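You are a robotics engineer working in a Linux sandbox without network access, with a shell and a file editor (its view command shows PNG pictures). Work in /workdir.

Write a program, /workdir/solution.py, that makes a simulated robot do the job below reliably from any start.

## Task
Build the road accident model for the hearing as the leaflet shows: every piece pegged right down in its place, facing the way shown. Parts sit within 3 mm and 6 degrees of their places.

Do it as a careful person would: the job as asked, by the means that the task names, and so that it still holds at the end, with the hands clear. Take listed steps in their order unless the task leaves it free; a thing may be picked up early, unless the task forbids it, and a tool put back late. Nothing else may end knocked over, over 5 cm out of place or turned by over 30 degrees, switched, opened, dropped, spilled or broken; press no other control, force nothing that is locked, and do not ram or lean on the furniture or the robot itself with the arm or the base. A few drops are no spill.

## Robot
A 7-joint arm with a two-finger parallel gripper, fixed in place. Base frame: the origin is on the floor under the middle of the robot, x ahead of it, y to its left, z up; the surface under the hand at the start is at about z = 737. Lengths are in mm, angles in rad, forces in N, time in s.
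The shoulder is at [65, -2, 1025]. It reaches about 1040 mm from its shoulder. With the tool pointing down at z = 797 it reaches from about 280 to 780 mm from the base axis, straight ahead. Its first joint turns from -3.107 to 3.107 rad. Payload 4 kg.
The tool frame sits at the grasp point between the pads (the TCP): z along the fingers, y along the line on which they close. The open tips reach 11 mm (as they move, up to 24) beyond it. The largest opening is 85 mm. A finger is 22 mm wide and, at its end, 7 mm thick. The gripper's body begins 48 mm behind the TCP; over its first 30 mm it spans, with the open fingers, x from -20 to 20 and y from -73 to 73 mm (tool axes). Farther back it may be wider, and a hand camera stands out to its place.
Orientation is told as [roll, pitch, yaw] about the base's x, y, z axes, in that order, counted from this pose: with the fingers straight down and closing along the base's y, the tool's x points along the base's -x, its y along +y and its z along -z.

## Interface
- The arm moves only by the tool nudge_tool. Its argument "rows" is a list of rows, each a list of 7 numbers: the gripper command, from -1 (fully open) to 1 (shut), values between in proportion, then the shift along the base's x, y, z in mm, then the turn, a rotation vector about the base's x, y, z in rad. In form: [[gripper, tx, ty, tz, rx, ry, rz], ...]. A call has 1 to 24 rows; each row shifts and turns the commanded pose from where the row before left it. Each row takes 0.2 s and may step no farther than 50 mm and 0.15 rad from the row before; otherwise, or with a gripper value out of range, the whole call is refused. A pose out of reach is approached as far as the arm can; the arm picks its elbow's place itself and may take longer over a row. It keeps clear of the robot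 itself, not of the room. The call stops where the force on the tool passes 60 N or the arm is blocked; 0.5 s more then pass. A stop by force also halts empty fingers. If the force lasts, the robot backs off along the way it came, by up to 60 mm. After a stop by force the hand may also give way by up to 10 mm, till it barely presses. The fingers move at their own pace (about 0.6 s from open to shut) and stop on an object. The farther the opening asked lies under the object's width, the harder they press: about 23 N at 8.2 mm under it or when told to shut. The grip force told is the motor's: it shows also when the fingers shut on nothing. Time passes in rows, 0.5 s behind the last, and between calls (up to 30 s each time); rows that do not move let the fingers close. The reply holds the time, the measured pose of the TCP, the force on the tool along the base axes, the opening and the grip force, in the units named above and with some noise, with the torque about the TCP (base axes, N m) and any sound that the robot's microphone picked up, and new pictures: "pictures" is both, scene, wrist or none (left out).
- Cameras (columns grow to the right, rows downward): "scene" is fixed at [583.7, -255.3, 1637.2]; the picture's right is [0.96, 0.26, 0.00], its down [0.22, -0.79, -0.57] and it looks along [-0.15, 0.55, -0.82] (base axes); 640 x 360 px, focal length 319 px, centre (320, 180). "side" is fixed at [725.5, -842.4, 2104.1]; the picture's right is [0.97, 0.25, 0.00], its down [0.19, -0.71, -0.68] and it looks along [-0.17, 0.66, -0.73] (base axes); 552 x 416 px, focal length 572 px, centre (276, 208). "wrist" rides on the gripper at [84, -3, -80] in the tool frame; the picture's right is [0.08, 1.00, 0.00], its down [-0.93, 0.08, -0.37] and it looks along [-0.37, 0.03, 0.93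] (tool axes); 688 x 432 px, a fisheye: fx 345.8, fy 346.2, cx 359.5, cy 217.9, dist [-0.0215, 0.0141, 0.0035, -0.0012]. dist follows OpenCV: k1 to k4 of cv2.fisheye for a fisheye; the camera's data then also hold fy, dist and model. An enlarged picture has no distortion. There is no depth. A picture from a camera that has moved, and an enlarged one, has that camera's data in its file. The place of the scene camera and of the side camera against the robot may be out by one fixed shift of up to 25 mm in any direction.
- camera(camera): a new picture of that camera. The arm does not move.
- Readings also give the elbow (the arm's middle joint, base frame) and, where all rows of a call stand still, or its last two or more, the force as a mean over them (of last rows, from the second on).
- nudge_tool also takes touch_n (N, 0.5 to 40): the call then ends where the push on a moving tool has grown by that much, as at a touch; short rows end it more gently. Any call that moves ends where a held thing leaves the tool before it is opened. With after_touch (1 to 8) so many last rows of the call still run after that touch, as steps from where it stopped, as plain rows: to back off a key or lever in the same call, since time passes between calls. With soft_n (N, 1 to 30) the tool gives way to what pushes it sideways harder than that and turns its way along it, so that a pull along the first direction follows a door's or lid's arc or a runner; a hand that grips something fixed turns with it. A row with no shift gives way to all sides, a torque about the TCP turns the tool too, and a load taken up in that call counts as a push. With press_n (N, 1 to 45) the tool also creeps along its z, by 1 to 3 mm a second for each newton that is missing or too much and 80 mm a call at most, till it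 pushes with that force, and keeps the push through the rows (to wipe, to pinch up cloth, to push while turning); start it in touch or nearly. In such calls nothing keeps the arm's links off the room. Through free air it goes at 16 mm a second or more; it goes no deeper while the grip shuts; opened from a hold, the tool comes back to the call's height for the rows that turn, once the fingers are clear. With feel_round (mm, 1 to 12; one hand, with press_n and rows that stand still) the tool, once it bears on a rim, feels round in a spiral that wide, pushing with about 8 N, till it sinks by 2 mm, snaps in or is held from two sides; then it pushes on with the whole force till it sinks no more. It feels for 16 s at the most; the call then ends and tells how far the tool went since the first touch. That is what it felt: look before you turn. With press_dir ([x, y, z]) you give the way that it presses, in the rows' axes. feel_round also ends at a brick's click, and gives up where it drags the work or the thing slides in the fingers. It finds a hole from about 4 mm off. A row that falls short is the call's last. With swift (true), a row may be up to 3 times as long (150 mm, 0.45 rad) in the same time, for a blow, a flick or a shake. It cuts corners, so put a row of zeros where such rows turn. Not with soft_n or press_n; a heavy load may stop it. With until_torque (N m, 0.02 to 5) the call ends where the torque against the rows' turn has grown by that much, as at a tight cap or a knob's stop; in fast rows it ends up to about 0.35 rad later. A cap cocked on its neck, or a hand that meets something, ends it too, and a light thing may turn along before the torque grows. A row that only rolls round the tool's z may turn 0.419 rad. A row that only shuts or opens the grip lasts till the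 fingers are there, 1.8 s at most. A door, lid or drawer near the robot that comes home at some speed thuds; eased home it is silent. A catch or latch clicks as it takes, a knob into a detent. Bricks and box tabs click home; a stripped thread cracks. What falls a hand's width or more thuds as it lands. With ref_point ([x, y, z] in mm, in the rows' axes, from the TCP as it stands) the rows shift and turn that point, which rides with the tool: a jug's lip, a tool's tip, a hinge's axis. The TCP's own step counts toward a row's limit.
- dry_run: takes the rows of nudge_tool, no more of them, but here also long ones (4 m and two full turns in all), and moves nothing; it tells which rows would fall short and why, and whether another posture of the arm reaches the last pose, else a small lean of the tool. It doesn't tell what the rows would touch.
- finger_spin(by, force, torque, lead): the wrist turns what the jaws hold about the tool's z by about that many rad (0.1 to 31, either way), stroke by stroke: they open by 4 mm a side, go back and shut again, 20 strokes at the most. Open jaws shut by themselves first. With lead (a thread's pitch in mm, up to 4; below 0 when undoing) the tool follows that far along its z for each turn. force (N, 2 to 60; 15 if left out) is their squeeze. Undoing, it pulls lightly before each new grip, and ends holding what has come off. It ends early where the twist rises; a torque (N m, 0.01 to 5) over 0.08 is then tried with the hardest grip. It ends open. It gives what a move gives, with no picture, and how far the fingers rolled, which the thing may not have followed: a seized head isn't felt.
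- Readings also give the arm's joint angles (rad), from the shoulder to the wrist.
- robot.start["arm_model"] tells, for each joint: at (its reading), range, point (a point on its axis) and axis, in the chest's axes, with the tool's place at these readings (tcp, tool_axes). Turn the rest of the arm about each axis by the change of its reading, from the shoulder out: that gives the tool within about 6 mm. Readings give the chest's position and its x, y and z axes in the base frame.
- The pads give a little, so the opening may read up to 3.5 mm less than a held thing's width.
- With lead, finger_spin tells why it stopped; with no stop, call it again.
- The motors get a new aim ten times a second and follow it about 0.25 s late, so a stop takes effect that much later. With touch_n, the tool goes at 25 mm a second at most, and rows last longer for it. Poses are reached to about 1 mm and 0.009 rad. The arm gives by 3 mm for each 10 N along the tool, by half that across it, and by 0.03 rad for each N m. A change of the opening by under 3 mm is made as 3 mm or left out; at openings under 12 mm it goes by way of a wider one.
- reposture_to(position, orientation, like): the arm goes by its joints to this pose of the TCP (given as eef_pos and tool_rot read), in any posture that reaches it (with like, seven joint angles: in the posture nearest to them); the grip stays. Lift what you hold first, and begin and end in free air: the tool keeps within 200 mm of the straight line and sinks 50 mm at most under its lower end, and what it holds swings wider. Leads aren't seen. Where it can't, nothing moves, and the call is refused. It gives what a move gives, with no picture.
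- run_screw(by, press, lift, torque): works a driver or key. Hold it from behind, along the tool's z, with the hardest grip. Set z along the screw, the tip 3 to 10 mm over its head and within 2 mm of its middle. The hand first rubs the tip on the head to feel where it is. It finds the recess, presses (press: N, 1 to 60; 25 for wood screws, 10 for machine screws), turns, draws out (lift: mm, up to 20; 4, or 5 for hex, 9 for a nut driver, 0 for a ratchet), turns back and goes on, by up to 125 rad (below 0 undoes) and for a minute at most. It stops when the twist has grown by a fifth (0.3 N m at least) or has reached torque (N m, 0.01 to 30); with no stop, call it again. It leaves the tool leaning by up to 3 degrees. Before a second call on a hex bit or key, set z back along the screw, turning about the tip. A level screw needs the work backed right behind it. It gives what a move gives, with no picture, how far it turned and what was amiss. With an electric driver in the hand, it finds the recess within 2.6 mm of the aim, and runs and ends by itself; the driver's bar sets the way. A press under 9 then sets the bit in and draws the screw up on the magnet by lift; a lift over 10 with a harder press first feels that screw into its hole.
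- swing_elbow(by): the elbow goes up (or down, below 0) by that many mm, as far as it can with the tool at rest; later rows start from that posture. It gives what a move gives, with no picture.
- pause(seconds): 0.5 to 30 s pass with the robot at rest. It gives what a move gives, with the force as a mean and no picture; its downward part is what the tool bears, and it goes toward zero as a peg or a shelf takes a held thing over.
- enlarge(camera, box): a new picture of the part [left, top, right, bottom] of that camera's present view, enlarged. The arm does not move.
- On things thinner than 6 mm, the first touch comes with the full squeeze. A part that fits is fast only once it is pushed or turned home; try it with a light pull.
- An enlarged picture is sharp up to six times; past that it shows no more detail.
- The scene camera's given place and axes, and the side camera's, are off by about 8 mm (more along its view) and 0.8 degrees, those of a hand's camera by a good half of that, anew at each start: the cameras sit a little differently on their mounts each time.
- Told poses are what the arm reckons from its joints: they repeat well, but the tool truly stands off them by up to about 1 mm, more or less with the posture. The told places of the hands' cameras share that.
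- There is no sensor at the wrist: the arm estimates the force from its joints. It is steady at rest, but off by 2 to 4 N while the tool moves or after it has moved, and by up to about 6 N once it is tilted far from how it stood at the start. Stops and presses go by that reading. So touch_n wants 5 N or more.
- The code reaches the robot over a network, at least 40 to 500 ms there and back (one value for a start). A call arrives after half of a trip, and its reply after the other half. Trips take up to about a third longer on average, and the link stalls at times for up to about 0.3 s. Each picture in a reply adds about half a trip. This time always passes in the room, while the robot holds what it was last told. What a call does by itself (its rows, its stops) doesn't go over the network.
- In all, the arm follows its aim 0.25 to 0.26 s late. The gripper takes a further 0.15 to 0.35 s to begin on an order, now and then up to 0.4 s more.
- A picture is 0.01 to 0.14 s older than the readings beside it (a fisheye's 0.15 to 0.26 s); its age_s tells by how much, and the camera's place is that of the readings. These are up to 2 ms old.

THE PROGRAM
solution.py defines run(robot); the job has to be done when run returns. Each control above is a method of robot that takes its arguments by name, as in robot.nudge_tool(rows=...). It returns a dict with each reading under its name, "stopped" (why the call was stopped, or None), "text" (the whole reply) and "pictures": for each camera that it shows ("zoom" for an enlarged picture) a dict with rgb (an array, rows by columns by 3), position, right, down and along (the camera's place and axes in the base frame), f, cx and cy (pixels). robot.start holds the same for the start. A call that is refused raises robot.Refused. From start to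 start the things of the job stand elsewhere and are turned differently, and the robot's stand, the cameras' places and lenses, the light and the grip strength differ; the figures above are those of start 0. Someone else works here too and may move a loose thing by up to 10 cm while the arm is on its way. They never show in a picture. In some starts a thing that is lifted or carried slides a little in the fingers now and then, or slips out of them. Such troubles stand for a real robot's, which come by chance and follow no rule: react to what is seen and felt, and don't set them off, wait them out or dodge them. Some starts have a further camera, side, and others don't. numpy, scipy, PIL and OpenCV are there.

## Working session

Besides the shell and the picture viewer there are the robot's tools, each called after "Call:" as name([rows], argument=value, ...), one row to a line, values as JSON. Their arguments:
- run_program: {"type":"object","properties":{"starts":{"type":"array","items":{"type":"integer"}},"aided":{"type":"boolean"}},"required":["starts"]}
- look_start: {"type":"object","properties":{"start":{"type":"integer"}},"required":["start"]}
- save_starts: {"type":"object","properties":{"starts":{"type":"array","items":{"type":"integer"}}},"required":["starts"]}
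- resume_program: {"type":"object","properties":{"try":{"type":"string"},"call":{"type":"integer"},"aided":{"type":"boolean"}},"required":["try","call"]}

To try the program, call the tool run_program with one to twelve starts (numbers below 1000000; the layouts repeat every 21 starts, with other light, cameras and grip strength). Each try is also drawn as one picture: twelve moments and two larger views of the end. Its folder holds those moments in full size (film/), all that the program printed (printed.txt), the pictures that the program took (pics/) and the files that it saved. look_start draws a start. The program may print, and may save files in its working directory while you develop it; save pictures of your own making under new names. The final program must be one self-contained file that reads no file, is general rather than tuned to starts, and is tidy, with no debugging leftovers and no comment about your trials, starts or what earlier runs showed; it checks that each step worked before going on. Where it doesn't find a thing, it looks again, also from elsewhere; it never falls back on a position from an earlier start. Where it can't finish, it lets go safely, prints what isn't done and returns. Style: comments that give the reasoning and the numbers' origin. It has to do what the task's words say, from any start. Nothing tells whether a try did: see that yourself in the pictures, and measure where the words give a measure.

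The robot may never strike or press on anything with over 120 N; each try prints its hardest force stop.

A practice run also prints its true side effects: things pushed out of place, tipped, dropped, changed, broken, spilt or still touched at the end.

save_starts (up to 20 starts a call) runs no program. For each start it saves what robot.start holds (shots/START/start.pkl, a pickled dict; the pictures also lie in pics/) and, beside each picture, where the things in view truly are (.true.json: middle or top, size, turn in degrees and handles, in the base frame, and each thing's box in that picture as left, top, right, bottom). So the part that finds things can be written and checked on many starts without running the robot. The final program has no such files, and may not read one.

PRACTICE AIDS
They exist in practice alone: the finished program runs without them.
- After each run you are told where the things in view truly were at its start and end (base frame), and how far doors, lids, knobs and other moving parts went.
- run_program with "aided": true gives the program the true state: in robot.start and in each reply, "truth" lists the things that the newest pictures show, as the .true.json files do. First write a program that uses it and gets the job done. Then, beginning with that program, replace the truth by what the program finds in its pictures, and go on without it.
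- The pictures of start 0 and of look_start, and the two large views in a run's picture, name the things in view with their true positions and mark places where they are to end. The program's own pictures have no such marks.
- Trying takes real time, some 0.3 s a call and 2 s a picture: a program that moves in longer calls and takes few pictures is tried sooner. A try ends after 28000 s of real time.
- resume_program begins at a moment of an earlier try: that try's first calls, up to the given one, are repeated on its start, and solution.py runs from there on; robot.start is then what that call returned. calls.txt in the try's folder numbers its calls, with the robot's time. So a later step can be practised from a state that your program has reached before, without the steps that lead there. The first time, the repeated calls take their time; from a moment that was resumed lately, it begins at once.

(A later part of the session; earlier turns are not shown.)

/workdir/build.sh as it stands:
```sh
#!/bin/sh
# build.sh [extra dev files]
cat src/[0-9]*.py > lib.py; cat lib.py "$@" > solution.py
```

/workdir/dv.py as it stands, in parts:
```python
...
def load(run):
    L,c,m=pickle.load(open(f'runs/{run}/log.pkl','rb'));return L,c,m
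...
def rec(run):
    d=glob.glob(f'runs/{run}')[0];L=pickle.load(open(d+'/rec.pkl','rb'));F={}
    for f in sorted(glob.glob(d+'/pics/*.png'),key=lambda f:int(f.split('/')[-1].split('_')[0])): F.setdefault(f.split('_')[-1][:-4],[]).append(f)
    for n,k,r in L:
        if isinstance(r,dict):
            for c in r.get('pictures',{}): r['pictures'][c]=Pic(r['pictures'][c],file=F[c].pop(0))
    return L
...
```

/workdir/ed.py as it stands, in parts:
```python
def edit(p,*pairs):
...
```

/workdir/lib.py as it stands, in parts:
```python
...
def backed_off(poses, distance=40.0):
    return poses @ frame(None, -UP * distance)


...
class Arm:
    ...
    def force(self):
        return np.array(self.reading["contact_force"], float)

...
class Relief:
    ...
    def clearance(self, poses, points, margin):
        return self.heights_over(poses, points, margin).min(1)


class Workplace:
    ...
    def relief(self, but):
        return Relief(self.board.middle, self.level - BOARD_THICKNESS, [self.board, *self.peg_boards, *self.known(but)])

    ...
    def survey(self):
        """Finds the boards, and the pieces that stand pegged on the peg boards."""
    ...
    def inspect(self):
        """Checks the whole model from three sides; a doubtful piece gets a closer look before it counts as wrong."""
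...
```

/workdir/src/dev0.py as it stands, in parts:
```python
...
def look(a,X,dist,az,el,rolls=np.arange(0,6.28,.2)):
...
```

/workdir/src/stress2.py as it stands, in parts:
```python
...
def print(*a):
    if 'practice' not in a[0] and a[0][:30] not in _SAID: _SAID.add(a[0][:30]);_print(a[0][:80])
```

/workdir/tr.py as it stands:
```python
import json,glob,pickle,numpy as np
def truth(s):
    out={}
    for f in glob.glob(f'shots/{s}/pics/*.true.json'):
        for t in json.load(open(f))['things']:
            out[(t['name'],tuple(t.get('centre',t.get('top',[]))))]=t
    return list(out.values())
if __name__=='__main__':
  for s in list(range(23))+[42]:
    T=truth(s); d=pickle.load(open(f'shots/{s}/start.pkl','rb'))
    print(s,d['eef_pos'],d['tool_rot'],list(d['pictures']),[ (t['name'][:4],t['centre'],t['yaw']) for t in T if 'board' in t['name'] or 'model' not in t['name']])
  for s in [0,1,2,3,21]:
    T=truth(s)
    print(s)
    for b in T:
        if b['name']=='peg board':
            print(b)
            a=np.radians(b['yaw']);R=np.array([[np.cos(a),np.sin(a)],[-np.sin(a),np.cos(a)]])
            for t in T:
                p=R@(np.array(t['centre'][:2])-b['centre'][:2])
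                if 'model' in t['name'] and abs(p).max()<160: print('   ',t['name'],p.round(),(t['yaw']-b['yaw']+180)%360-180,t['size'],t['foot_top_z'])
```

```bash
cd /workdir && cat src/80_plan.py
```

```text
# ---------------------------------------------------------------- planning

PLAY = 12.0  # how much wider than a piece the fingers open round it
TIGHT_PLAY = 5.0  # the same where room is short; a piece is found to about 1 mm
HOVER = 28.0  # height from which a piece is aimed: its pegs, and room for having slid in the fingers
STEEPEST = 72 * DEG  # the hand's greatest lean

# Where on the pads a piece is taken: across the finger, back from its tip, and the reluctance to do so.
# A leaning hand reaches a thin piece that lies flat only with a corner of its pads.
PAD_SPOTS = [(0, 12, 0), (0, 6, 0.3), (0, 2, 1.2), (8, 3, 1.8), (-8, 3, 1.8), (9, 0, 3.5), (-9, 0, 3.5)]

# Arrays over the ways to hold a piece: the tool's pose in the piece's axes, the piece's width there, and a cost.
Grasps = collections.namedtuple("Grasps", "tools widths costs")
# A way to set a piece down: its pose when let go and when at rest, a cost, and whether its pegs go into holes.
Stop = collections.namedtuple("Stop", "release rest cost pegged")
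# The hand's pose at the piece, the piece's pose in the shut hand, its width, the opening to come with, and a stop.
Pick = collections.namedtuple("Pick", "hand held width opening stop")


@functools.lru_cache(maxsize=None)
def hand_corners(width, play, eye):
    """The hand's outermost points, opened round a piece and shut on it; the finger tips then reach farther."""
    return np.vstack([gripper_shape(min(width + play, FULL_OPENING), eye).hull, gripper_shape(width).hull])


@functools.lru_cache(maxsize=None)
def hand_points(width, play, eye):
    """Those, and points all over the hand."""
    hand = gripper_shape(min(width + play, FULL_OPENING), eye)
    boxes = [part.points for part in hand.parts if len(part.points) == 8]
    faces = [(a + b) / 2 for box in boxes for a, b in itertools.combinations(box, 2)]
    return np.vstack([hand_corners(width, play, eye), hand.marks, faces])


@functools.lru_cache(maxsize=None)
def grasps_of(kind, eye):
    """Each grip from every direction round its closing line, as far as the hand keeps off the piece."""
    rows = []
    foot = on_level(7 * circle(8), 4.5)
    for (closing, middle, width, reluctance), side in itertools.product(kind.grips, SIDES):
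        hand, hand_only = gripper_shape(width + 2, eye), gripper_shape(width)
        ahead = ACROSS_X if closing[2] else -UP
        square = frame(np.c_[np.cross(side * closing, ahead), side * closing, ahead], middle)
        spots = PAD_SPOTS if width < 15 else PAD_SPOTS[:-2]
        for angle, (across, back, cost) in itertools.product(np.arange(0, 360, 6) * DEG, spots):
            tool = square @ frame(turn([0, angle, 0])) @ frame(None, (across, 0, back - tip_reach(width)))
            if hand.gap(carry(inv(tool), kind.shape.marks[::5])).min() > 0:
                # A piece is aimed by its foot, so the camera should see it from the side, and a post's foot too.
                steep = np.clip((unit(carry(tool, eye) - middle)[2] - 0.8) / 0.06, 0, 2.5)
                hidden = kind.shape.hides(carry(tool, eye), foot) | hand_only.hides(eye, carry(inv(tool), foot))
                rows.append((tool, width, reluctance + cost + steep + 2 * hidden.mean() * (len(kind.pegs) == 1)))
    return Grasps(*map(np.array, zip(*rows)))


def tipped_from(kind, rest, axis):
    """Poses, 5 degrees apart, from a rest up to where the piece would tip over, and how far its weight has risen."""
    poses = [kind.lying(rest[:3, :3] @ turn(axis * angle * DEG)) for angle in range(0, 90, 5)]
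    heights = carry_each(poses, [kind.weight_at])[:, 0, 2]
    return list(zip(poses, heights - heights[0]))[:np.cumprod(np.diff(heights) > 0).sum() + 1]


@functools.lru_cache(maxsize=None)
def releases_of(kind):
    """Ways to lay a piece down on the plane z = 0: in a firm rest or, if it is a block, tipped out of one.

    The last 10 degrees before it would tip over are kept in hand."""
    stops, upright = [], kind.lying(np.eye(3))
    for rest, twin in itertools.product(kind.rests, kind.twins):
        rest = kind.lying(rest[:3, :3] @ turn(UP * twin))
        ways = np.eye(3)[:2 if kind.round else 3]  # a round piece may roll
        tipped = [tipped_from(kind, rest, side * way) for way in ways for side in SIDES if abs(rest[2, :3] @ way) < 0.7]
        if min(map(len, tipped)) > 2:
            # A piece that leans on its pegs is as good as upright: the closing fingers right it.
            after = upright if rest[2, 2] > 0.8 else rest
            stops.append(Stop(rest, after, 0, False))
            # Falling back from higher than the rest's lowest brink, it may well go on over that brink.
            brink = min(series[-1][1] for series in tipped)
            stops += [Stop(pose, after, 3.5 * norm(turn_of(inv(rest) @ pose)) + min((rise / brink) ** 2 / 5, 25), False)
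                      for series in tipped for pose, rise in series[:-2][:8][:0:-2] if len(kind.pegs) == 2]
    if np.ptp(kind.shape.box[:, 0]) > FULL_OPENING and all(abs(stop.rest[2, 0]) < 0.9 for stop in stops):
        # A car can neither be gripped end to end nor stand on end, so from its roof it has to go head over heels.
        # Let go with one end on the ground, it drops onto its pegs and settles leaning or on its side.
        stops += [Stop(pose, upright, 10 + 0.3 * k, False)
                  for side in SIDES for k, (pose, _) in enumerate(tipped_from(kind, upright, side * ACROSS_Y)[7:-2])]
    return stops


class Planner:
    """Chooses how to take a piece and where to put it next, so that it gets to its place at the least cost.

    Where no one grasp serves at both ends, the piece is set down on the way and taken anew."""

    REGRASP = 5.0  # the cost of that; leaning by 30 degrees or nearing a joint's stop costs about 1

    def __init__(self, workplace, piece):
        self.workplace, self.arm, self.piece = workplace, workplace.arm, piece
        self.boards = [workplace.board, *workplace.peg_boards]
        self.relief = workplace.relief(piece)
        self.eye = tuple(workplace.camera.mounts[0][:3, 3].round())
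        self.grasps = grasps_of(piece.kind, self.eye)

    def open_costs(self, hands, widths, play, ground):
        """The cost of each of these poses of the hand, with its way in and a short lift, over bare ground."""
        lean = np.arccos(np.clip(-hands[:, 2, 2], -1, 1))
        costs = np.where(lean < STEEPEST, 0.8 * lean + 1.5 * lean ** 2, np.inf)
        for width in np.unique(widths):
            some = np.nonzero(np.isfinite(costs) & (widths == width))[0]
            lowest = np.min(hands[some, 2] @ on_level(hand_corners(width, play, self.eye), 1).T, 1)
            costs[some[lowest < ground + 2]] = np.inf
        some = np.isfinite(costs)
        poses = hands[some]
        costs[some] += self.arm.strain(np.array([poses, backed_off(poses), flat(0, 0, HOVER) @ poses])).max(0)
        return costs

    def hand_costs(self, hands, widths, play=PLAY):
        """The same among the things on the table: 2 mm of room are needed and 8 mm are wished for."""
        costs = self.open_costs(hands, widths, play, self.relief.floor)
        for width in np.unique(widths):
            some = np.nonzero(np.isfinite(costs) & (widths == width))[0]
            points = hand_points(width, play, self.eye)
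            for poses in (hands, backed_off(hands)):
                blocked = self.relief.clearance(poses[some], points, 2) < 2
                costs[some[blocked]], some = np.inf, some[~blocked]
            costs[some] += np.clip(1 - self.relief.clearance(hands[some], points, 8) / 4, 0, 1.5)
            costs[some] += np.clip(self.towards_leaflet(hands[some], points) / 15, 0, 6)
        return costs

    def towards_leaflet(self, hands, points):
        """How far the hand gets into the room where the leaflet may be: that stands 15 mm or more
        behind the junction board and leans back by 36 degrees."""
        local = inv(self.workplace.board.pose) @ hands
        beyond = np.array([0, 1, -np.tan(36 * DEG), -BOARD_HALF[1] - 15]) @ local
        return ((beyond[:, :3] @ points.T).max(1) + beyond[:, 3]) * (abs(local[:, 0, 3]) < BOARD_HALF[0] + 60)

    def has_room(self, pose):
        body = self.piece.shape.marks[self.piece.shape.marks[:, 2] > 2]
        return self.relief.clearance([pose], body, 4)[0] > -1

    def spare_holes(self):
        places = [self.piece.place] + [flat(x, y, 0, facing * DEG) for x, y, facing in SPARE_PLACES]
        yaws = (0, np.pi)
        if len(self.piece.kind.pegs) == 1:
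            places[1:] = [place @ flat(*PEG_PAIR[0]) for place in places[1:]]
            yaws = np.arange(0, 360, 30) * DEG
        poses = [self.workplace.board.pose @ place @ flat(0, 0, 0, yaw) for place in places for yaw in yaws]
        return [Stop(pose, pose, 0, True) for pose in poses if self.has_room(pose)]

    def free_spots(self):
        """The best level place on each board, the best first: far from the pieces, and about 520 mm from
        the shoulder, where the hand leans most freely."""
        found = []
        for board in self.boards:
            spots = spread_out(board.pose, board.shape.box[-1, :2] - 55, 10, [0])[:, :3, 3]
            gaps = [other.shape.gap(carry(inv(other.pose), spots + 20 * UP))
                    for other in self.workplace.known(self.piece)]
            room = np.min([np.full(len(spots), 110), *gaps], 0)
            reach = norm((spots - self.arm.shoulder)[:, :2], axis=1)
            merit = room + 3 * np.minimum(room, 70) - 0.3 * abs(reach - 520) - 0.2 * norm(spots - board.middle, axis=1)
            if room[merit.argmax()] > 45:
                found.append((merit.max(), flat(*spots[merit.argmax(), :2], board.pose[2, 3])))
        return [spot for _, spot in sorted(found, key=first, reverse=True)]

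    def lying_places(self, spot):
        """The ways to lay the piece down there.

        Each time it has fallen otherwise than meant, all tipping costs more, and that way most."""
        failures = self.piece.bad_releases
        stops = [stop._replace(cost=3 + stop.cost * (1 + len(failures) / 2)
                               + 4 * sum(stop.release[2, :3] @ up > np.cos(15 * DEG) for up in failures))
                 for stop in releases_of(self.piece.kind)]
        planes = [spot @ flat(0, 0, 0, yaw * DEG) for yaw in range(0, 360, 45)]
        return [stop._replace(release=plane @ stop.release, rest=plane @ stop.rest) for plane in planes for stop in stops]

    def untried(self, stops):
        """Leaving out where the piece has been set down twice before keeps it from going round in circles."""
        return [stop for stop in stops if sum(alike(stop.rest, rest) for rest in self.piece.rests_tried) < 2]

    def route(self, entry, stops, goals):
        """The cost of the cheapest way to one of the first `goals` stops, its first grasp's number and first stop.

        All stops are costed as if on bare ground; only those on the best way are checked among the things."""
        tools, widths, reluctance = self.grasps
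        # A later grasp has to leave room for the piece being measured a little lower than planned.
        poses = [(stop.release, shifted(stop.rest, -UP)) for stop in stops]
        put, take = (np.array([self.open_costs(pose @ tools, widths, PLAY, self.workplace.level) for pose in series])
                     for series in zip(*poses))
        pause = np.array([stop.cost + self.REGRASP for stop in stops])
        checked = set()
        while True:
            # What is left to do from each stop, by up to four more grasps.
            left = np.where(np.arange(len(stops)) < goals, 0, np.inf)
            for _ in range(4):
                left = np.minimum(left, pause + np.min(take + (reluctance + np.min(put + left[:, None], 0)), 1))
            steps = []
            while not steps or steps[-1][1] >= goals:
                costs = (take[steps[-1][1]] + reluctance if steps else entry) + put + left[:, None]
                steps.append((costs.min(), *np.unravel_index(costs.argmin(), costs.shape)))
            cost, stop, number = steps[0]
            fresh = {step[1] for step in steps} - checked
            if not fresh:
                return cost, number, stops[stop]
            for k in fresh:
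                put[k], take[k] = (self.hand_costs(pose @ tools, widths) for pose in poses[k])
            checked |= fresh

    def onward(self, entry):
        """The number of the best grasp, given the cost of taking each, and the next stop with it."""
        homes = [self.workplace.board.pose @ self.piece.place @ flat(0, 0, 0, twin) for twin in self.piece.kind.twins]
        stops = [Stop(home, home, 0, True) for home in homes]
        cost, number, stop = self.route(entry, stops, len(homes))
        if cost > 2 * self.REGRASP:
            stops += self.untried(self.spare_holes())
            cost, number, stop = self.route(entry, stops, len(homes))
        for rank, spot in enumerate(self.free_spots()):
            if cost > 4 * self.REGRASP * (2 * rank + 1):
                lying = self.route(entry, stops + self.untried(self.lying_places(spot)), len(homes))
                cost, number, stop = min((cost, number, stop), lying, key=first)
        return (number, stop) if cost < np.inf else (None, None)

    def plan_pick(self):
        """The best way to take the piece, or None.

        At the edge of its reach the hand may have to lean a little along the closing line;
        the piece then squares itself between the pads, but pegs may bind in their holes."""
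        grasps, pads = self.grasps, frame(None, 12 * UP)
        dislike = 85 if self.piece.pose[2, 2] > 0.99 else 25
        hands, plays, costs = [], [], []
        for skew in np.array([0, -4, 4, -7, 7, -10, 10, -14, 14, -19, 19]) * DEG:
            for play, cost in ((PLAY, 0), (TIGHT_PLAY, 2))[:2 if abs(skew) < 5 * DEG else 1]:
                hands.append(self.piece.pose @ grasps.tools @ pads @ frame(turn([skew, 0, 0])) @ inv(pads))
                plays.append(play)
                costs.append(self.hand_costs(hands[-1], grasps.widths, play) + cost + dislike * abs(skew) + 50 * skew ** 2)
        entry = np.min(costs, 0) + grasps.costs + sum(3 * alike(grasps.tools, tool) for tool in self.piece.bad_grasps)
        number, stop = self.onward(entry) if entry.min() < np.inf else (None, None)
        if stop is None:
            return None
        best, width = np.argmin(costs, 0)[number], grasps.widths[number]
        return Pick(hands[best][number], inv(grasps.tools[number]), width, width + plays[best], stop)

    def slides(self):
        """Free straight slides that end where the piece can be gripped, as cost, direction and length."""
        piece, (tools, widths, reluctance) = self.piece, self.grasps
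        outline = np.vstack([carry(board.pose, board.shape.box)[:, :2] for board in self.boards])
        table = ConvexHull(outline).equations  # between the boards there is surely table
        lengths = np.arange(0, 76, 5)
        for way in on_level(circle(36)):
            poses = np.array([shifted(piece.pose, way * length) for length in lengths])
            weight = carry_each(poses, [piece.kind.weight_at])[:, 0]
            buried = np.mean(self.relief.heights_over(poses, piece.shape.marks) < -3, 1)
            outside = (weight[:, :2] @ table[:, :2].T + table[:, 2]).max(1)
            free = np.cumprod((buried < buried[0] + 0.02) & (outside <= max(outside[0], -10))).sum()
            height = self.relief.clearance(poses, [piece.kind.weight_at], 0)
            falls = height > height[0] + 5
            for k in range(3, free, 3):
                cost = np.min(self.hand_costs(poses[k] @ tools, widths, 1.5 * PLAY) + reluctance)
                yield min(cost, 12 - 0.1 * lengths[k]) + 0.02 * lengths[k] + 3 * falls[k], way, lengths[k]

    def plan_shove(self):
        """Where the fingers cannot get round a piece: the shut hand's poses before and after a push that frees it."""
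        piece, points = self.piece, hand_points(0, 0, self.eye)
        own = Relief(piece.middle, self.relief.floor - 10, [piece])
        # Pushed low down, the piece slides rather than tips.
        aim = np.r_[carry(piece.pose, piece.kind.weight_at)[:2], carry(piece.pose, piece.shape.hull)[:, 2].min() + 4]
        leans = np.vstack([np.zeros(3), on_level(0.35 * circle(8)), on_level(0.7 * circle(8))])
        for _, way, length in sorted(self.slides(), key=first)[:40]:
            options = []
            for quarter, lean in itertools.product(range(4), leans):
                axes = tool_axes(np.arctan2(way[1], way[0]) + quarter * np.pi / 2, lean)
                hand = frame(axes, aim - np.r_[tip_reach(0) * axes[:2, 2], np.min(points @ axes[2])])
                line = np.array([shifted(hand, way * along) for along in np.arange(-110, 80, 2.5)])
                touch = np.argmax(own.clearance(line, points, 2) < 0)
                if touch > 1:
                    run = line[touch - 2:touch + int(length / 2.5) + 2]
                    options.append((self.hand_costs(run, np.zeros(len(run)), 0).max(), run[0], run[-1]))
            cost, *ends = min(options, key=first, default=[np.inf])
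            if cost < np.inf:
                return ends
        raise Stuck("the fingers cannot get at it")

    def travel_level(self, start, goal, held, width):
        """The TCP's level at which the hand and the piece pass 15 mm clear of everything."""
        points = np.vstack([hand_points(width, 0, self.eye), carry(held, self.piece.shape.marks[::3])])
        level = max(start[2, 3], goal[2, 3])
        while True:
            way = self.arm.way(self.arm.raised(start, level), self.arm.raised(goal, level), 12)
            if self.relief.clearance(way, points, 16).min() > 15:
                return level
            level += 5
```

```bash
cd /workdir && cat ed.py tv.py tt.py; ls runs | tail -20; python tt.py 021_start112 | grep -n -i "touch\|trouble\|van" | head -40
```

```text
def edit(p,*pairs):
    p='src/'+p if not p.startswith('src/') else p
    import glob;p=glob.glob(p+'*')[0]
    s=open(p).read()
    for a,b in zip(pairs[::2],pairs[1::2]):
        if isinstance(a,tuple):
            assert s.count(a[0])==1,(p,a,s.count(a[0]))
            i=s.index(a[0]);j=len(s) if a[1] is None else s.index(a[1],i+1);s=s[:i]+b+s[j:]
        else:
            assert s.count(a)==1,(p,a[:60],s.count(a))
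            s=s.replace(a,b)
    open(p,'w').write(s)
from dv import *
run,name,a,b=sys.argv[1],sys.argv[2],int(sys.argv[3]),int(sys.argv[4]);L=pickle.load(open(f'runs/{run}/rec.pkl','rb'))
for i in range(a,b+1):
    n,k,r=L[i]
    if n=='nudge_tool': print(i,r['eef_pos'],'o',r['opening'],'F',r['contact_force'],{x:y for x,y in k.items() if x!='rows'} or '',(r['stopped'] or '')[15:50])
    else: print(i,'   ',[(t['centre'],t['yaw'],t['size'],t.get('foot_top_z'),{x:y for x,y in t.items() if x not in('centre','yaw','size','foot_top_z','name','box','boxes')}) for t in r.get('truth',[]) if name in t['name']])
import sys,re
run=sys.argv[1];a,b=(int(x) for x in (sys.argv[2:4] or (0,99999)));full=len(sys.argv)>4;last=None
for l in open(f'runs/{run}/trace.txt'):
    w=l.split();i=int(w[0])
    if not a<=i<=b: continue
    if not full and (w[1] in('grip','look_in_hand','calibrate') or w[1:3] in(['confirm','True'],['hunt','True']) or 'practice drop' in l or (w[1]=='send' and 'left' not in l)): continue
    l=re.sub(r'\s+',' ',l).replace('stopped in row','row').replace('the force on the tool changed by as much as was aske','touch').replace('plan_pick ','').replace('[ ','[').replace('. ',' ').replace('.]',']')
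    print(l[:125])
015_start109
016_start200
016_start201
016_start202
016_start203
016_start204
016_start205
016_start206
016_start207
016_start208
016_start209
017_start207
018_start207
019_start207
020_start110
020_start111
020_start112
021_start112
021_start113
021_start114
14:196 == van w38/50 lean 0>0 skew 0 to [-130 16] 
15:209 DROP van 
16:229 examine van 0.76 [261 533 766] yaw 58 up [-0 -0.49 0.87] t220 
17:229 == van w35/47 lean 34>18 skew 0 to [-130 16] 
18:235 !! pick row 2: touchd; the commanded pose now lies on the row's line, as far along as the tool got 
19:260 survey ['[520 371 757] yaw -46 ', '[711 98 756] yaw 135 ', '[253 585 756] yaw 147 '] missing ['van'] 
20:272 examine van 0.77 [261 533 766] yaw 58 up [-0 -0.5 0.87] t287 
21:272 == van w35/47 lean 30>6 skew 0 to [-130 16] 
22:278 !! pick row 3: touchd; the commanded pose now lies on the row's line, as far along as the tool got 
23:303 survey ['[520 371 757] yaw -46 ', '[711 99 756] yaw -45 ', '[254 585 756] yaw 147 '] missing ['van'] 
24:315 examine van 0.77 [261 533 766] yaw 58 up [-0 -0.49 0.87] t355 
25:315 == van w35/47 lean 32>12 skew 0 to [-130 16] 
26:321 !! pick row 2: touchd; the commanded pose now lies on the row's line, as far along as the tool got 
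27:346 survey ['[520 372 757] yaw -46 ', '[711 98 756] yaw -45 ', '[253 585 757] yaw 147 '] missing ['van'] 
28:358 examine van 0.75 [261 533 766] yaw 58 up [-0 -0.49 0.87] t427 
29:358 == van w38/50 lean 41>30 skew 0 to [-130 16] 
```

```bash
cd /workdir && python tv.py 021_start112 van 230 237; python tv.py 021_start112 van 276 279;python tv.py 021_start112 van 319 322; python - <<'E'
import pickle
L=pickle.load(open('runs/021_start112/rec.pkl','rb'))
for i in (233,234,235,236,277,278):
    n,k,r=L[i]
    print(i,n,k.get('rows'),r['eef_pos'],r['tool_rot'],r['contact_force'],r['moment'],r['joint angles'],r['opening'])
E
cat src/trace.py
```

```text
230 [270.1, 538.0, 912.4] o 85.2 F [-1.7, 0.9, 0.5]  
231     [([254.0, 538.0, 781.0], 57.0, [98.0, 39.0, 53.0], [748.0, 814.0], {'tilt': 29})]
232 [209.3, 537.1, 912.5] o 47.2 F [0.8, 1.9, 0.8]  
233 [210.4, 537.0, 844.0] o 47.2 F [0.7, 2.1, 0.4] {'touch_n': 15} 
234     [([254.0, 538.0, 781.0], 57.0, [98.0, 39.0, 53.0], [748.0, 814.0], {'tilt': 29})]
235 [220.9, 538.9, 837.0] o 47.2 F [0.3, 0.9, 3.4] {'touch_n': 15} 2: the force on the tool changed by
236 [219.9, 538.6, 911.9] o 47.2 F [-0.1, 0.3, 0.6]  
237 [512.7, 354.8, 1047.8] o 85.2 F [-1.6, -0.5, 1.0]  
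276 [214.4, 547.3, 846.6] o 47.2 F [0.7, 1.3, 1.6] {'touch_n': 15} 
277     [([254.0, 538.0, 781.0], 57.0, [98.0, 39.0, 53.0], [748.0, 814.0], {'tilt': 29})]
278 [224.8, 545.6, 836.8] o 47.2 F [0.6, 1.5, 1.1] {'touch_n': 15} 3: the force on the tool changed by
279 [224.4, 545.8, 912.3] o 47.2 F [1.6, 1.1, 0.3]  
319 [212.9, 542.2, 845.2] o 47.2 F [0.4, 1.3, 2.0] {'touch_n': 15} 
320     [([254.0, 538.0, 781.0], 57.0, [98.0, 39.0, 53.0], [748.0, 814.0], {'tilt': 29})]
321 [223.0, 541.8, 837.5] o 47.2 F [0.1, 1.2, 1.4] {'touch_n': 15} 2: the force on the tool changed by
322 [222.2, 541.8, 911.6] o 47.2 F [0.4, 0.8, 0.5]  
233 nudge_tool [[-0.10588235294117654, 0.25, 0.0, -17.0, -0.0005158516200889927, -0.00023518923277008274, 0.0004633963743408277], [-0.10588235294117654, 0.25, 0.0, -17.0, -0.0005159657453067473, -0.00023508868155290696, 0.0004633187577989065], [-0.10588235294117654, 0.25, 0.0, -17.0, -0.0005160798489096141, -0.00023498813954158843, 0.00046324109677375424], [-0.10588235294117654, 0.25, 0.0, -17.0, -0.0005161939308878842, -0.00023488760674453106, 0.0004631633912720322], [-0.10588235294117654, 0.0, 0.0, 0.0, 0.0, 0.0, 0.0]] [210.4, 537.0, 844.0] [-0.538, -0.267, 1.173] [0.7, 2.1, 0.4] [-0.13, 0.02, -0.15] [1.272, 0.909, -0.609, 1.496, 1.145, 1.276, 1.918] 47.2


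_TR=[];_ST={}
def _t(*a):
    r=_ST['robot'];_TR.append(f"{len(r.log)-1} "+' '.join(str(x) for x in a))
def _w(cls,name,post):
    f=getattr(cls,name)
    def g(self,*a,**k):
        pre=dict(self.__dict__)
        try: r=f(self,*a,**k)
        except Trouble as e:
            _t('!!',name,e);raise
        m=post(self,pre,r,*a,**k)
        if m is not None: _t(name,m)
        return r
    setattr(cls,name,g)
_lk=likeness;_LK=[]
def likeness(*a,**k):
    r=_lk(*a,**k);(_BK if k else _LK).append(r);return r
_BK=[0]
def _p(P): return 'None' if P is None else f"{P[:3,3].round(1)}{(turn_of(P)/DEG).round(1)}"
def _q(P): return 'None' if P is None else f"{P[:3,3].round()} yaw {yaw_of(P)/DEG:.0f} up {P[2,:3].round(2)}"
_ln=lambda P: round(np.arccos(min(1,-P[2,2]))/DEG)
_w(Arm,'send',lambda s,pre,r,*a,**k: f"{r[:70]} z{s.pose[2,3]} o{s.opening} {list(k)}" if r else None)
_w(Arm,'grip',lambda s,pre,r,o: f"{s.opening} F{s.force}" if o==0 else None)
_w(Workplace,'calibrate',lambda s,pre,r,b: f"{r} {_q(s.board.pose)}")
_w(Workplace,'survey',lambda s,pre,r: f"{[_q(b.pose)[:25] for b in [s.board]+s.peg_boards]} missing {[p.name for p in s.pieces if p.pose is None]}")
_w(Workplace,'confirm',lambda s,pre,r,p,v: f"{r} {_LK[-1]:.2f} "+(_p(inv(s.board.pose@p.place)@p.pose) if norm((s.board.pose@p.place-p.pose)[:3,3])<20 else _q(p.pose)[:26]))
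_w(Workplace,'hunt',lambda s,pre,r,p,pt: f"{r} at {pt.round()}")
_w(Workplace,'identify',lambda s,pre,r,*a: _ST.update(sc=r[0]))
_w(Workplace,'examine',lambda s,pre,r,p: f"{p.name} {_ST.get('sc',0):.2f} {_q(p.pose)} t{_tm.process_time():.0f}")
_w(Workplace,'inspect',lambda s,pre,r: ' '.join(f"{p.name[:3]}:{norm((s.board.pose@p.place-p.pose)[:3,3]):.1f}" if p.placed else p.name+':NO' for p in s.pieces))
_w(Planner,'plan_pick',lambda s,pre,r: f"== {s.piece.name} "+('None' if r is None else f"w{r.width}/{r.opening:.0f} lean {_ln(r.hand)}>{_ln(r.stop.release@inv(r.held))} skew {norm(turn_of(inv(s.piece.pose)@r.hand@r.held))/DEG:.0f} to {(inv(s.workplace.board.pose)@r.stop.release)[:2,3].round()} {'' if r.stop.pegged else r.stop.release[2,:3].round(2)}"))
_w(Planner,'plan_shove',lambda s,pre,r: f"{(r[1]-r[0])[:3,3].round()} lean {_ln(r[0])}")
_w(Builder,'look_in_hand',lambda s,pre,r,p,*a,**k: f"{max(_LK[-7:]):.2f}/{_BK[-1]:.2f} slid {(s.held-pre['held'])[:3,3].round(1)} {turn_of(s.held@inv(pre['held']))[1]/DEG:.1f} at {_p(inv(s.workplace.board.pose@p.place)@p.pose)}")
_w(Arm,'untangle',lambda s,pre,r: None if pre['reading'] is s.reading else 'UNTANGLED')
_w(Builder,'press_home',lambda s,pre,r,*a: None if r else 'MISSED')
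for _n in ('pick','peg_in','lay_down','shove'): _w(Builder,_n,lambda *a: None)
_CASES=[]
_dv=HandCamera.develop
def _develop(self,picture):
    v=_dv(self,picture);_ST.setdefault('views',{})[len(_ST['robot'].log)-1]=dict(pose=v.pose,tool=v.tool,gain=v.gain,opening=v.opening);return v
HandCamera.develop=_develop
def _c(cls,name):
    f=getattr(cls,name)
    def g(self,piece,*a,**k):
        W=getattr(self,'workplace',self)
        c=dict(what=name,i0=len(_ST['robot'].log)-1,k=W.pieces.index(piece),poses=[p.pose for p in W.pieces],board=W.board.pose,trays=[b.pose for b in W.peg_boards],level=W.level,held=getattr(self,'held',None),width=getattr(self,'width',None),point=a[0] if name=='hunt' else None)
        r=f(self,piece,*a,**k);c.update(i=len(_ST['robot'].log)-1,out=piece.pose,held1=getattr(self,'held',None),r=tuple(r[:4]) if name=='plan_pick' and r else r);_CASES.append(c);return r
    setattr(cls,name,g)
_c(Builder,'look_in_hand')
for _n in ('confirm','examine','hunt'): _c(Workplace,_n)
_run=run
@recorded
def run(robot):
    _ST['robot']=robot
    try: _run(robot)
    finally: open('trace.txt','w').write('\n'.join(_TR)+'\n');_pk.dump((_CASES,_ST['views']),open('cases.pkl','wb'))
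    robot.camera(camera='scene')Traceback (most recent call last):
  File "<stdin>", line 5, in <module>
KeyError: 'eef_pos'
```

```bash
cd /workdir && python - <<'E'
import pickle,numpy as np
np.set_printoptions(precision=2,suppress=True,linewidth=200)
from lib import *
L=pickle.load(open('runs/021_start112/rec.pkl','rb'))
C,V=pickle.load(open('runs/021_start112/cases.pkl','rb'))
for i in (235,278,321):
    n,k,r=L[i]
    print(i,n,np.array(k.get('rows')),r['eef_pos'],r['tool_rot'],r['contact_force'],r['moment'],r['joint angles'],r['opening']);print(r['text'][:700])
print([(t['name'],t['centre'],t['size']) for t in L[231][2]['truth']])
print([(t['name'],t['centre'],t['size']) for t in L[0][2]['truth']])
E
```

```text
235 nudge_tool [[ -0.11  11.     0.5  -16.5    0.    -0.    -0.  ]
 [ -0.11  11.     0.5  -16.5    0.    -0.    -0.  ]
 [ -0.11   0.     0.     0.     0.     0.     0.  ]] [220.9, 538.9, 837.0] [-0.511, -0.281, 1.166] [0.3, 0.9, 3.4] [0.17, 0.37, -0.06] [1.244, 0.909, -0.607, 1.515, 1.162, 1.229, 1.909] 47.2
time_s: 647.7
eef_pos: [220.9, 538.9, 837.0]
tool_rot: [-0.511, -0.281, 1.166]
contact_force: [0.3, 0.9, 3.4]
moment: [0.17, 0.37, -0.06]
opening: 47.2
finger_force: 0.1
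joint angles: [1.244, 0.909, -0.607, 1.515, 1.162, 1.229, 1.909]
elbow: [172.0, 309.9, 1286.0]
joints allow a turn about the tool's z of: [5.585, -1.222]
chest position: [0.0, -0.0, 1024.8]
chest axes: [[1.0, 0.0, 0.0], [0.0, 1.0, 0.0], [0.0, 0.0, 1.0]]
stopped in row 2: the force on the tool changed by as much as was asked; the commanded pose now lies on the row's line, as far along as the tool got
278 nudge_tool [[ -0.11   6.67  -2.33 -11.33  -0.     0.    -0.  ]
 [ -0.11   6.67  -2.33 -11.33  -0.     0.    -0.  ]
 [ -0.11   6.67  -2.33 -11.33  -0.     0.    -0.  ]
 [ -0.11   0.     0.     0.     0.     0.     0.  ]] [224.8, 545.6, 836.8] [0.501, 0.098, -2.072] [0.6, 1.5, 1.1] [0.01, 0.26, 0.01] [1.555, 0.913, 0.045, 1.248, 0.492, 1.18, -0.717] 47.2
time_s: 784.6
eef_pos: [224.8, 545.6, 836.8]
tool_rot: [0.501, 0.098, -2.072]
contact_force: [0.6, 1.5, 1.1]
moment: [0.01, 0.26, 0.01]
opening: 47.2
finger_force: 0.0
joint angles: [1.555, 0.913, 0.045, 1.248, 0.492, 1.18, -0.717]
elbow: [70.1, 332.8, 1282.1]
joints allow a turn about the tool's z of: [2.793, -4.014]
chest position: [0.0, -0.0, 1024.8]
chest axes: [[1.0, 0.0, 0.0], [0.0, 1.0, 0.0], [0.0, 0.0, 1.0]]
stopped in row 3: the force on the tool changed by as much as was asked; the commanded pose now lies on the row's line, as far along as the tool got
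321 nudge_tool [[ -0.11  10.5   -1.5  -16.5    0.     0.    -0.  ]
 [ -0.11  10.5   -1.5  -16.5    0.     0.    -0.  ]
 [ -0.11   0.     0.     0.     0.     0.     0.  ]] [223.0, 541.8, 837.5] [-0.508, -0.187, 1.117] [0.1, 1.2, 1.4] [0.13, 0.19, -0.05] [1.26, 0.942, -0.574, 1.377, 1.037, 1.302, 2.053] 47.2
time_s: 923.8
eef_pos: [223.0, 541.8, 837.5]
tool_rot: [-0.508, -0.187, 1.117]
contact_force: [0.1, 1.2, 1.4]
moment: [0.13, 0.19, -0.05]
opening: 47.2
finger_force: 0.0
joint angles: [1.26, 0.942, -0.574, 1.377, 1.037, 1.302, 2.053]
elbow: [170.1, 320.0, 1274.9]
joints allow a turn about the tool's z of: [5.76, -1.047]
chest position: [0.0, -0.0, 1024.8]
chest axes: [[1.0, 0.0, 0.0], [0.0, 1.0, 0.0], [0.0, 0.0, 1.0]]
stopped in row 2: the force on the tool changed by as much as was asked; the commanded pose now lies on the row's line, as far along as the tool got
[('junction board', [520.0, 372.0, 748.0], [380.0, 270.0, 18.0]), ('blue model car', [563.0, 379.0, 766.0], [84.0, 35.0, 39.0]), ('model van', [254.0, 538.0, 781.0], [98.0, 39.0, 53.0]), ('model hedge', [300.0, 603.0, 770.0], [60.0, 16.0, 46.0]), ('model shop', [342.0, 667.0, 778.0], [76.0, 51.0, 62.0]), ('model traffic light', [169.0, 569.0, 789.0], [16.0, 16.0, 85.0]), ('model street lamp', [207.0, 628.0, 804.0], [16.0, 34.0, 115.0]), ('model tree', [256.0, 703.0, 793.0], [40.0, 40.0, 92.0]), ('yellow model car', [621.0, 282.0, 766.0], [84.0, 35.0, 39.0]), ('red model car', [478.0, 352.0, 766.0], [84.0, 35.0, 39.0]), ('model bus shelter', [719.0, 148.0, 775.0], [66.0, 28.0, 57.0]), ('model house', [777.0, 204.0, 785.0], [74.0, 50.0, 76.0]), ('model traffic light', [712.0, 12.0, 789.0], [16.0, 16.0, 85.0]), ('model tree', [770.0, 68.0, 793.0], [40.0, 40.0, 92.0]), ('peg board', [253.0, 585.0, 748.0], [170.0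, 300.0, 18.0]), ('leaflet', [633.0, 647.0, 872.0], [420.0, 193.0, 265.0])]
[('junction board', [520.0, 372.0, 748.0], [380.0, 270.0, 18.0]), ('blue model car', [605.0, 36.0, 766.0], [84.0, 35.0, 39.0]), ('model van', [257.0, 536.0, 773.0], [98.0, 39.0, 53.0]), ('model hedge', [300.0, 603.0, 770.0], [60.0, 16.0, 46.0]), ('model shop', [342.0, 667.0, 778.0], [76.0, 51.0, 62.0]), ('model traffic light', [169.0, 569.0, 789.0], [16.0, 16.0, 85.0]), ('model street lamp', [207.0, 628.0, 804.0], [16.0, 34.0, 115.0]), ('model tree', [256.0, 703.0, 793.0], [40.0, 40.0, 92.0]), ('yellow model car', [213.0, 468.0, 766.0], [84.0, 35.0, 39.0]), ('red model car', [662.0, 92.0, 766.0], [84.0, 35.0, 39.0]), ('model bus shelter', [720.0, 148.0, 775.0], [66.0, 28.0, 57.0]), ('model house', [777.0, 204.0, 785.0], [74.0, 50.0, 76.0]), ('model traffic light', [712.0, 12.0, 789.0], [16.0, 16.0, 85.0]), ('model tree', [770.0, 68.0, 793.0], [40.0, 40.0, 92.0])]
```

```bash
cd /workdir && cp -r src old/src_ctx_$(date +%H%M) && python - <<'E'
from ed import edit
edit('80_',
'''            for poses in (hands, backed_off(hands)):
                blocked = self.relief.clearance(poses[some], points, 2) < 2
''','''            for distance in range(0, 41, 10):
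                blocked = self.relief.clearance(backed_off(hands[some], distance), points, 2) < 2
''',
'''"""The same among the things on the table: 2 mm of room are needed and 8 mm are wished for."""''',
'''"""The same among the things on the table: 2 mm of room are needed all the way in, 8 mm are wished for."""''')
edit('90_',
'''        A piece weighs about 1 N and the reading errs by up to 4 N, so 7.5 N more mean that a board comes along."""''',
'''        A piece weighs about 1 N and the reading errs by up to 6 N, so a load of over 7.5 N,
        counted both from zero and from the reading before, means that a board comes along."""''',
'''start, before = arm.pose, arm.force[2]''','''start, before = arm.pose, min(arm.force[2], 0)''',
'''            except Trouble as trouble:
                print(f"{piece.name}: {trouble}")''','''            except Exception as trouble:  # whatever it is, the hand must not be left holding a piece
                print(f"{piece.name}: {trouble}")''',
'''        self.workplace.survey()
        for _ in range(3):''','''        retried(self.workplace.survey)
        for _ in range(3):''',
'''            self.workplace.inspect()
''','''            retried(self.workplace.inspect)
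''',
'''class Builder:
''','''def retried(look):
    """Looking round harms nothing, so it gets three tries."""
    for _ in range(2):
        with contextlib.suppress(Trouble):
            return look()
    return look()


class Builder:
''',
'''    except Trouble as trouble:
        print(f"Stopped''','''    except (Trouble, robot.Refused) as trouble:
        print(f"Stopped''')
edit('10_','import collections\n','import collections\nimport contextlib\n')
E
./build.sh; cat t24.py; python t24.py | tail -20; time python t6.py | tail -40
```

```text
import pickle,glob,sys,numpy as np
R=[]
for d in sorted(glob.glob('runs/01[2-9]*/rec.pkl')+glob.glob('runs/0[2-9]*/rec.pkl')):
    L=pickle.load(open(d,'rb'))
    for i in range(1,len(L)-1):
        a,b=L[i],L[i+1]
        if a[0]==b[0]=='nudge_tool' and len(a[1]['rows'])==5 and not np.any(np.array(a[1]['rows'])[:,1:]) and a[1]['rows'][0][0]==1 and b[1]['rows'][0][0]==1 and b[2]['opening']>3 and b[1]['rows'][0][3]>1:
            R.append((round(b[2]['contact_force'][2]-a[2]['contact_force'][2],1),b[2]['contact_force'][2],d[5:-8],i,b[2]['opening'],round(b[2]['eef_pos'][2]-a[2]['eef_pos'][2],1)))
print(len(R),np.percentile([r[0] for r in R],[1,5,50,95,99]),np.percentile([r[1] for r in R],[1,5,50,95,99]))
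for r in sorted(R,key=lambda r:r[1])[:16]: print(r)
427 [-12.722  -4.57   -1.6     0.3     0.8  ] [-10.748  -3.7    -1.      1.      1.6  ]
(-15.1, -13.2, '019_start207', 75, 33.9, 11.0)
(-12.8, -12.3, '019_start207', 93, 33.9, 8.8)
(-15.1, -11.9, '016_start207', 374, 33.9, 10.4)
(-13.7, -11.7, '016_start207', 340, 33.9, 9.3)
(-13.5, -10.8, '019_start207', 8, 33.9, 11.8)
(-12.5, -10.6, '019_start207', 57, 33.9, 13.9)
(-5.9, -6.6, '016_start208', 172, 50.5, 12.7)
(-5.1, -5.8, '016_start203', 170, 50.0, 12.0)
(-3.5, -4.9, '012_start104', 1040, 36.1, 14.3)
(-3.8, -4.8, '012_start104', 828, 42.8, 14.6)
(-4.1, -4.6, '012_start104', 1084, 50.8, 14.1)
(-5.2, -4.4, '012_start104', 874, 43.2, 14.3)
(-3.9, -4.3, '012_start104', 759, 42.8, 14.6)
(-3.8, -4.3, '020_start112', 515, 42.8, 13.5)
(-3.5, -4.2, '012_start104', 690, 42.8, 14.3)
(-3.0, -4.0, '012_start104', 736, 43.2, 13.8)
0: sho w76:7/sk4 hou w74:6 bus w28:0 t14
1: sho w76:13/sk4 hou w74:12 bus w28:0 t14
2: sho w76:13/sk4 hou w50:18 bus w28:0 t14
3: sho w51:6 hou w74:0 bus w28:0 t15
4: sho w76:7/sk4 hou w74:6 bus w28:0 t14
5: sho w51:12 hou w74:24+w74:6 bus w28:12 t14
6: sho w51:0 hou w74:0 bus w28:0 t14
7: sho w76:7/sk4 hou w50:18 bus w28:0 t14
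8: sho w51:0 hou w50:48 bus w28:12 t14
9: blu w31:15/sk14 sho w51:18 hou w50:0 bus w28:0 t15
10: sho w51:0 hou w74:0 bus w28:0 t14
11: sho w51:6 hou w74:0 bus w28:0 t14
12: sho w51:30 hou w50:36 bus w28:6 t14
13: sho w51:24 hou w50:24 bus w28:0 t14
14: sho w51:0 hou w50:48 bus w66:12 t14
15: sho w51:6 hou w74:24+w74:0 bus w28:18 t14
16: sho w51:6 hou w50:30 bus w28:0 t14
17: sho w51:6 hou w50:36 bus w28:6 t14
18: sho w51:6 hou w74:12 bus w28:0 t13
19: sho w51:12 hou w74:24+w74:0 bus w28:18 t13
20: sho w51:0 hou w50:48 bus w28:12 t14
real	2m35.768s
user	4m41.969s
sys	0m7.796s
```

```bash
cd /workdir && cat > lint.py <<'E'
import ast,re,sys,collections
s=open('lib.py').read();t=ast.parse(s)
names=collections.Counter(re.findall(r'[A-Za-z_]\w*',re.sub(r'#.*|"""[\s\S]*?"""','',s)))
for n in ast.walk(t):
    if isinstance(n,(ast.FunctionDef,ast.ClassDef)) and names[n.name]<2: print('unused',n.name)
    if isinstance(n,ast.Name) and isinstance(n.ctx,ast.Store) and names[n.id]<2: print('unused var',n.id,n.lineno)
    if isinstance(n,ast.Attribute) and isinstance(n.ctx,ast.Store) and not any(isinstance(m,ast.Attribute) and m.attr==n.attr and isinstance(m.ctx,ast.Load) for m in ast.walk(t)): print('unused attr',n.attr,n.lineno)
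    if isinstance(n,ast.FunctionDef):
        st={m.id for m in ast.walk(n) if isinstance(m,ast.Name) and isinstance(m.ctx,ast.Store)}|{a.arg for a in n.args.args}
        ld={m.id for m in ast.walk(n) if isinstance(m,ast.Name) and isinstance(m.ctx,ast.Load)}
        for x in st-ld-{'_'}: print('unused local',n.name,x)
for i,l in enumerate(s.split('\n'),1):
    if len(l)>120: print(i,len(l),l)
    if l.rstrip()!=l: print('trailing',i)
print(len(s.split('\n')),re.findall(r'\n{4,}',s).__len__())
E
python lint.py; grep -n -B3 '^# -----' lib.py | head -60
```

```text
731 124     return Kind(parts, ONE_PEG, round_grips(56, 40, 0, 12) + round_grips(19, 8.4, 4, 6), tuple(np.arange(0, 360, 30) * DEG))
943 122     return [np.float32(values) for values in (points, np.full(count, lengths.sum() / count), np.full(count, area / count),
1027 126     for margin, freedom, axis, most in ((0.02, SLIDING, UP, 0), (0.06, PIVOTING, ACROSS_Y, 30), (0.06, COCKED, ACROSS_X, 10)):
1172 121         for roll, slant, distance in ((2.2, 0, 380), (1.1, 0.5, 280), (0, 0.3, 330), (-1.1, 0.5, 280), (-2.2, 0.1, 300)):
1283 121             return max([find for find in found if self.is_supported(piece, find[1])], key=first, default=(0, piece.pose))
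1541 122         return [stop._replace(release=plane @ stop.release, rest=plane @ stop.rest) for plane in planes for stop in stops]
1601 123                 costs.append(self.hand_costs(hands[-1], grasps.widths, play) + cost + dislike * abs(skew) + 50 * skew ** 2)
1744 122         """Pushes a piece along with the shut fingers; it weighs under 2 N, so 8 N mean that it has run into something."""
1899 0
10-from scipy.spatial import ConvexHull
11-from scipy.spatial.transform import Rotation
12-
13:# ---------------------------------------------------------------- geometry
--
109-    return np.array(list(itertools.product(*zip(low, high))), float)
110-
111-
112:# ---------------------------------------------------------------- the arm
--
277-        self.send([np.zeros(6)] * 5)
278-
279-
280:# ---------------------------------------------------------------- pictures
--
435-        return views
436-
437-
438:# ---------------------------------------------------------------- the junction board
--
513-    return np.float32(128 / np.median(np.vstack(colours), 0))
514-
515-
516:# ---------------------------------------------------------------- solid models
--
607-        return marks[~self.hides(eye, self.marks[marks], -0.05)]
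608-
609-
610:# ---------------------------------------------------------------- the kit's pieces
--
752-    return Shape([block(*PEG_BOARD_HALF, (-BOARD_THICKNESS, 0), "plank")], spacing=4.0)
753-
754-
755:# ---------------------------------------------------------------- the hand's shape
--
777-    return Shape(parts, spacing=10.0)
778-
779-
780:# ---------------------------------------------------------------- recognising things
--
1047-    return np.float32(plane) @ poses.reshape(-1, 4, 4)
1048-
1049-
1050:# ---------------------------------------------------------------- the workplace
--
1367-                piece.placed = self.is_home(piece)
1368-
1369-
1370:# ---------------------------------------------------------------- planning
--
1657-            level += 5
1658-
1659-
1660:# ---------------------------------------------------------------- the job
```

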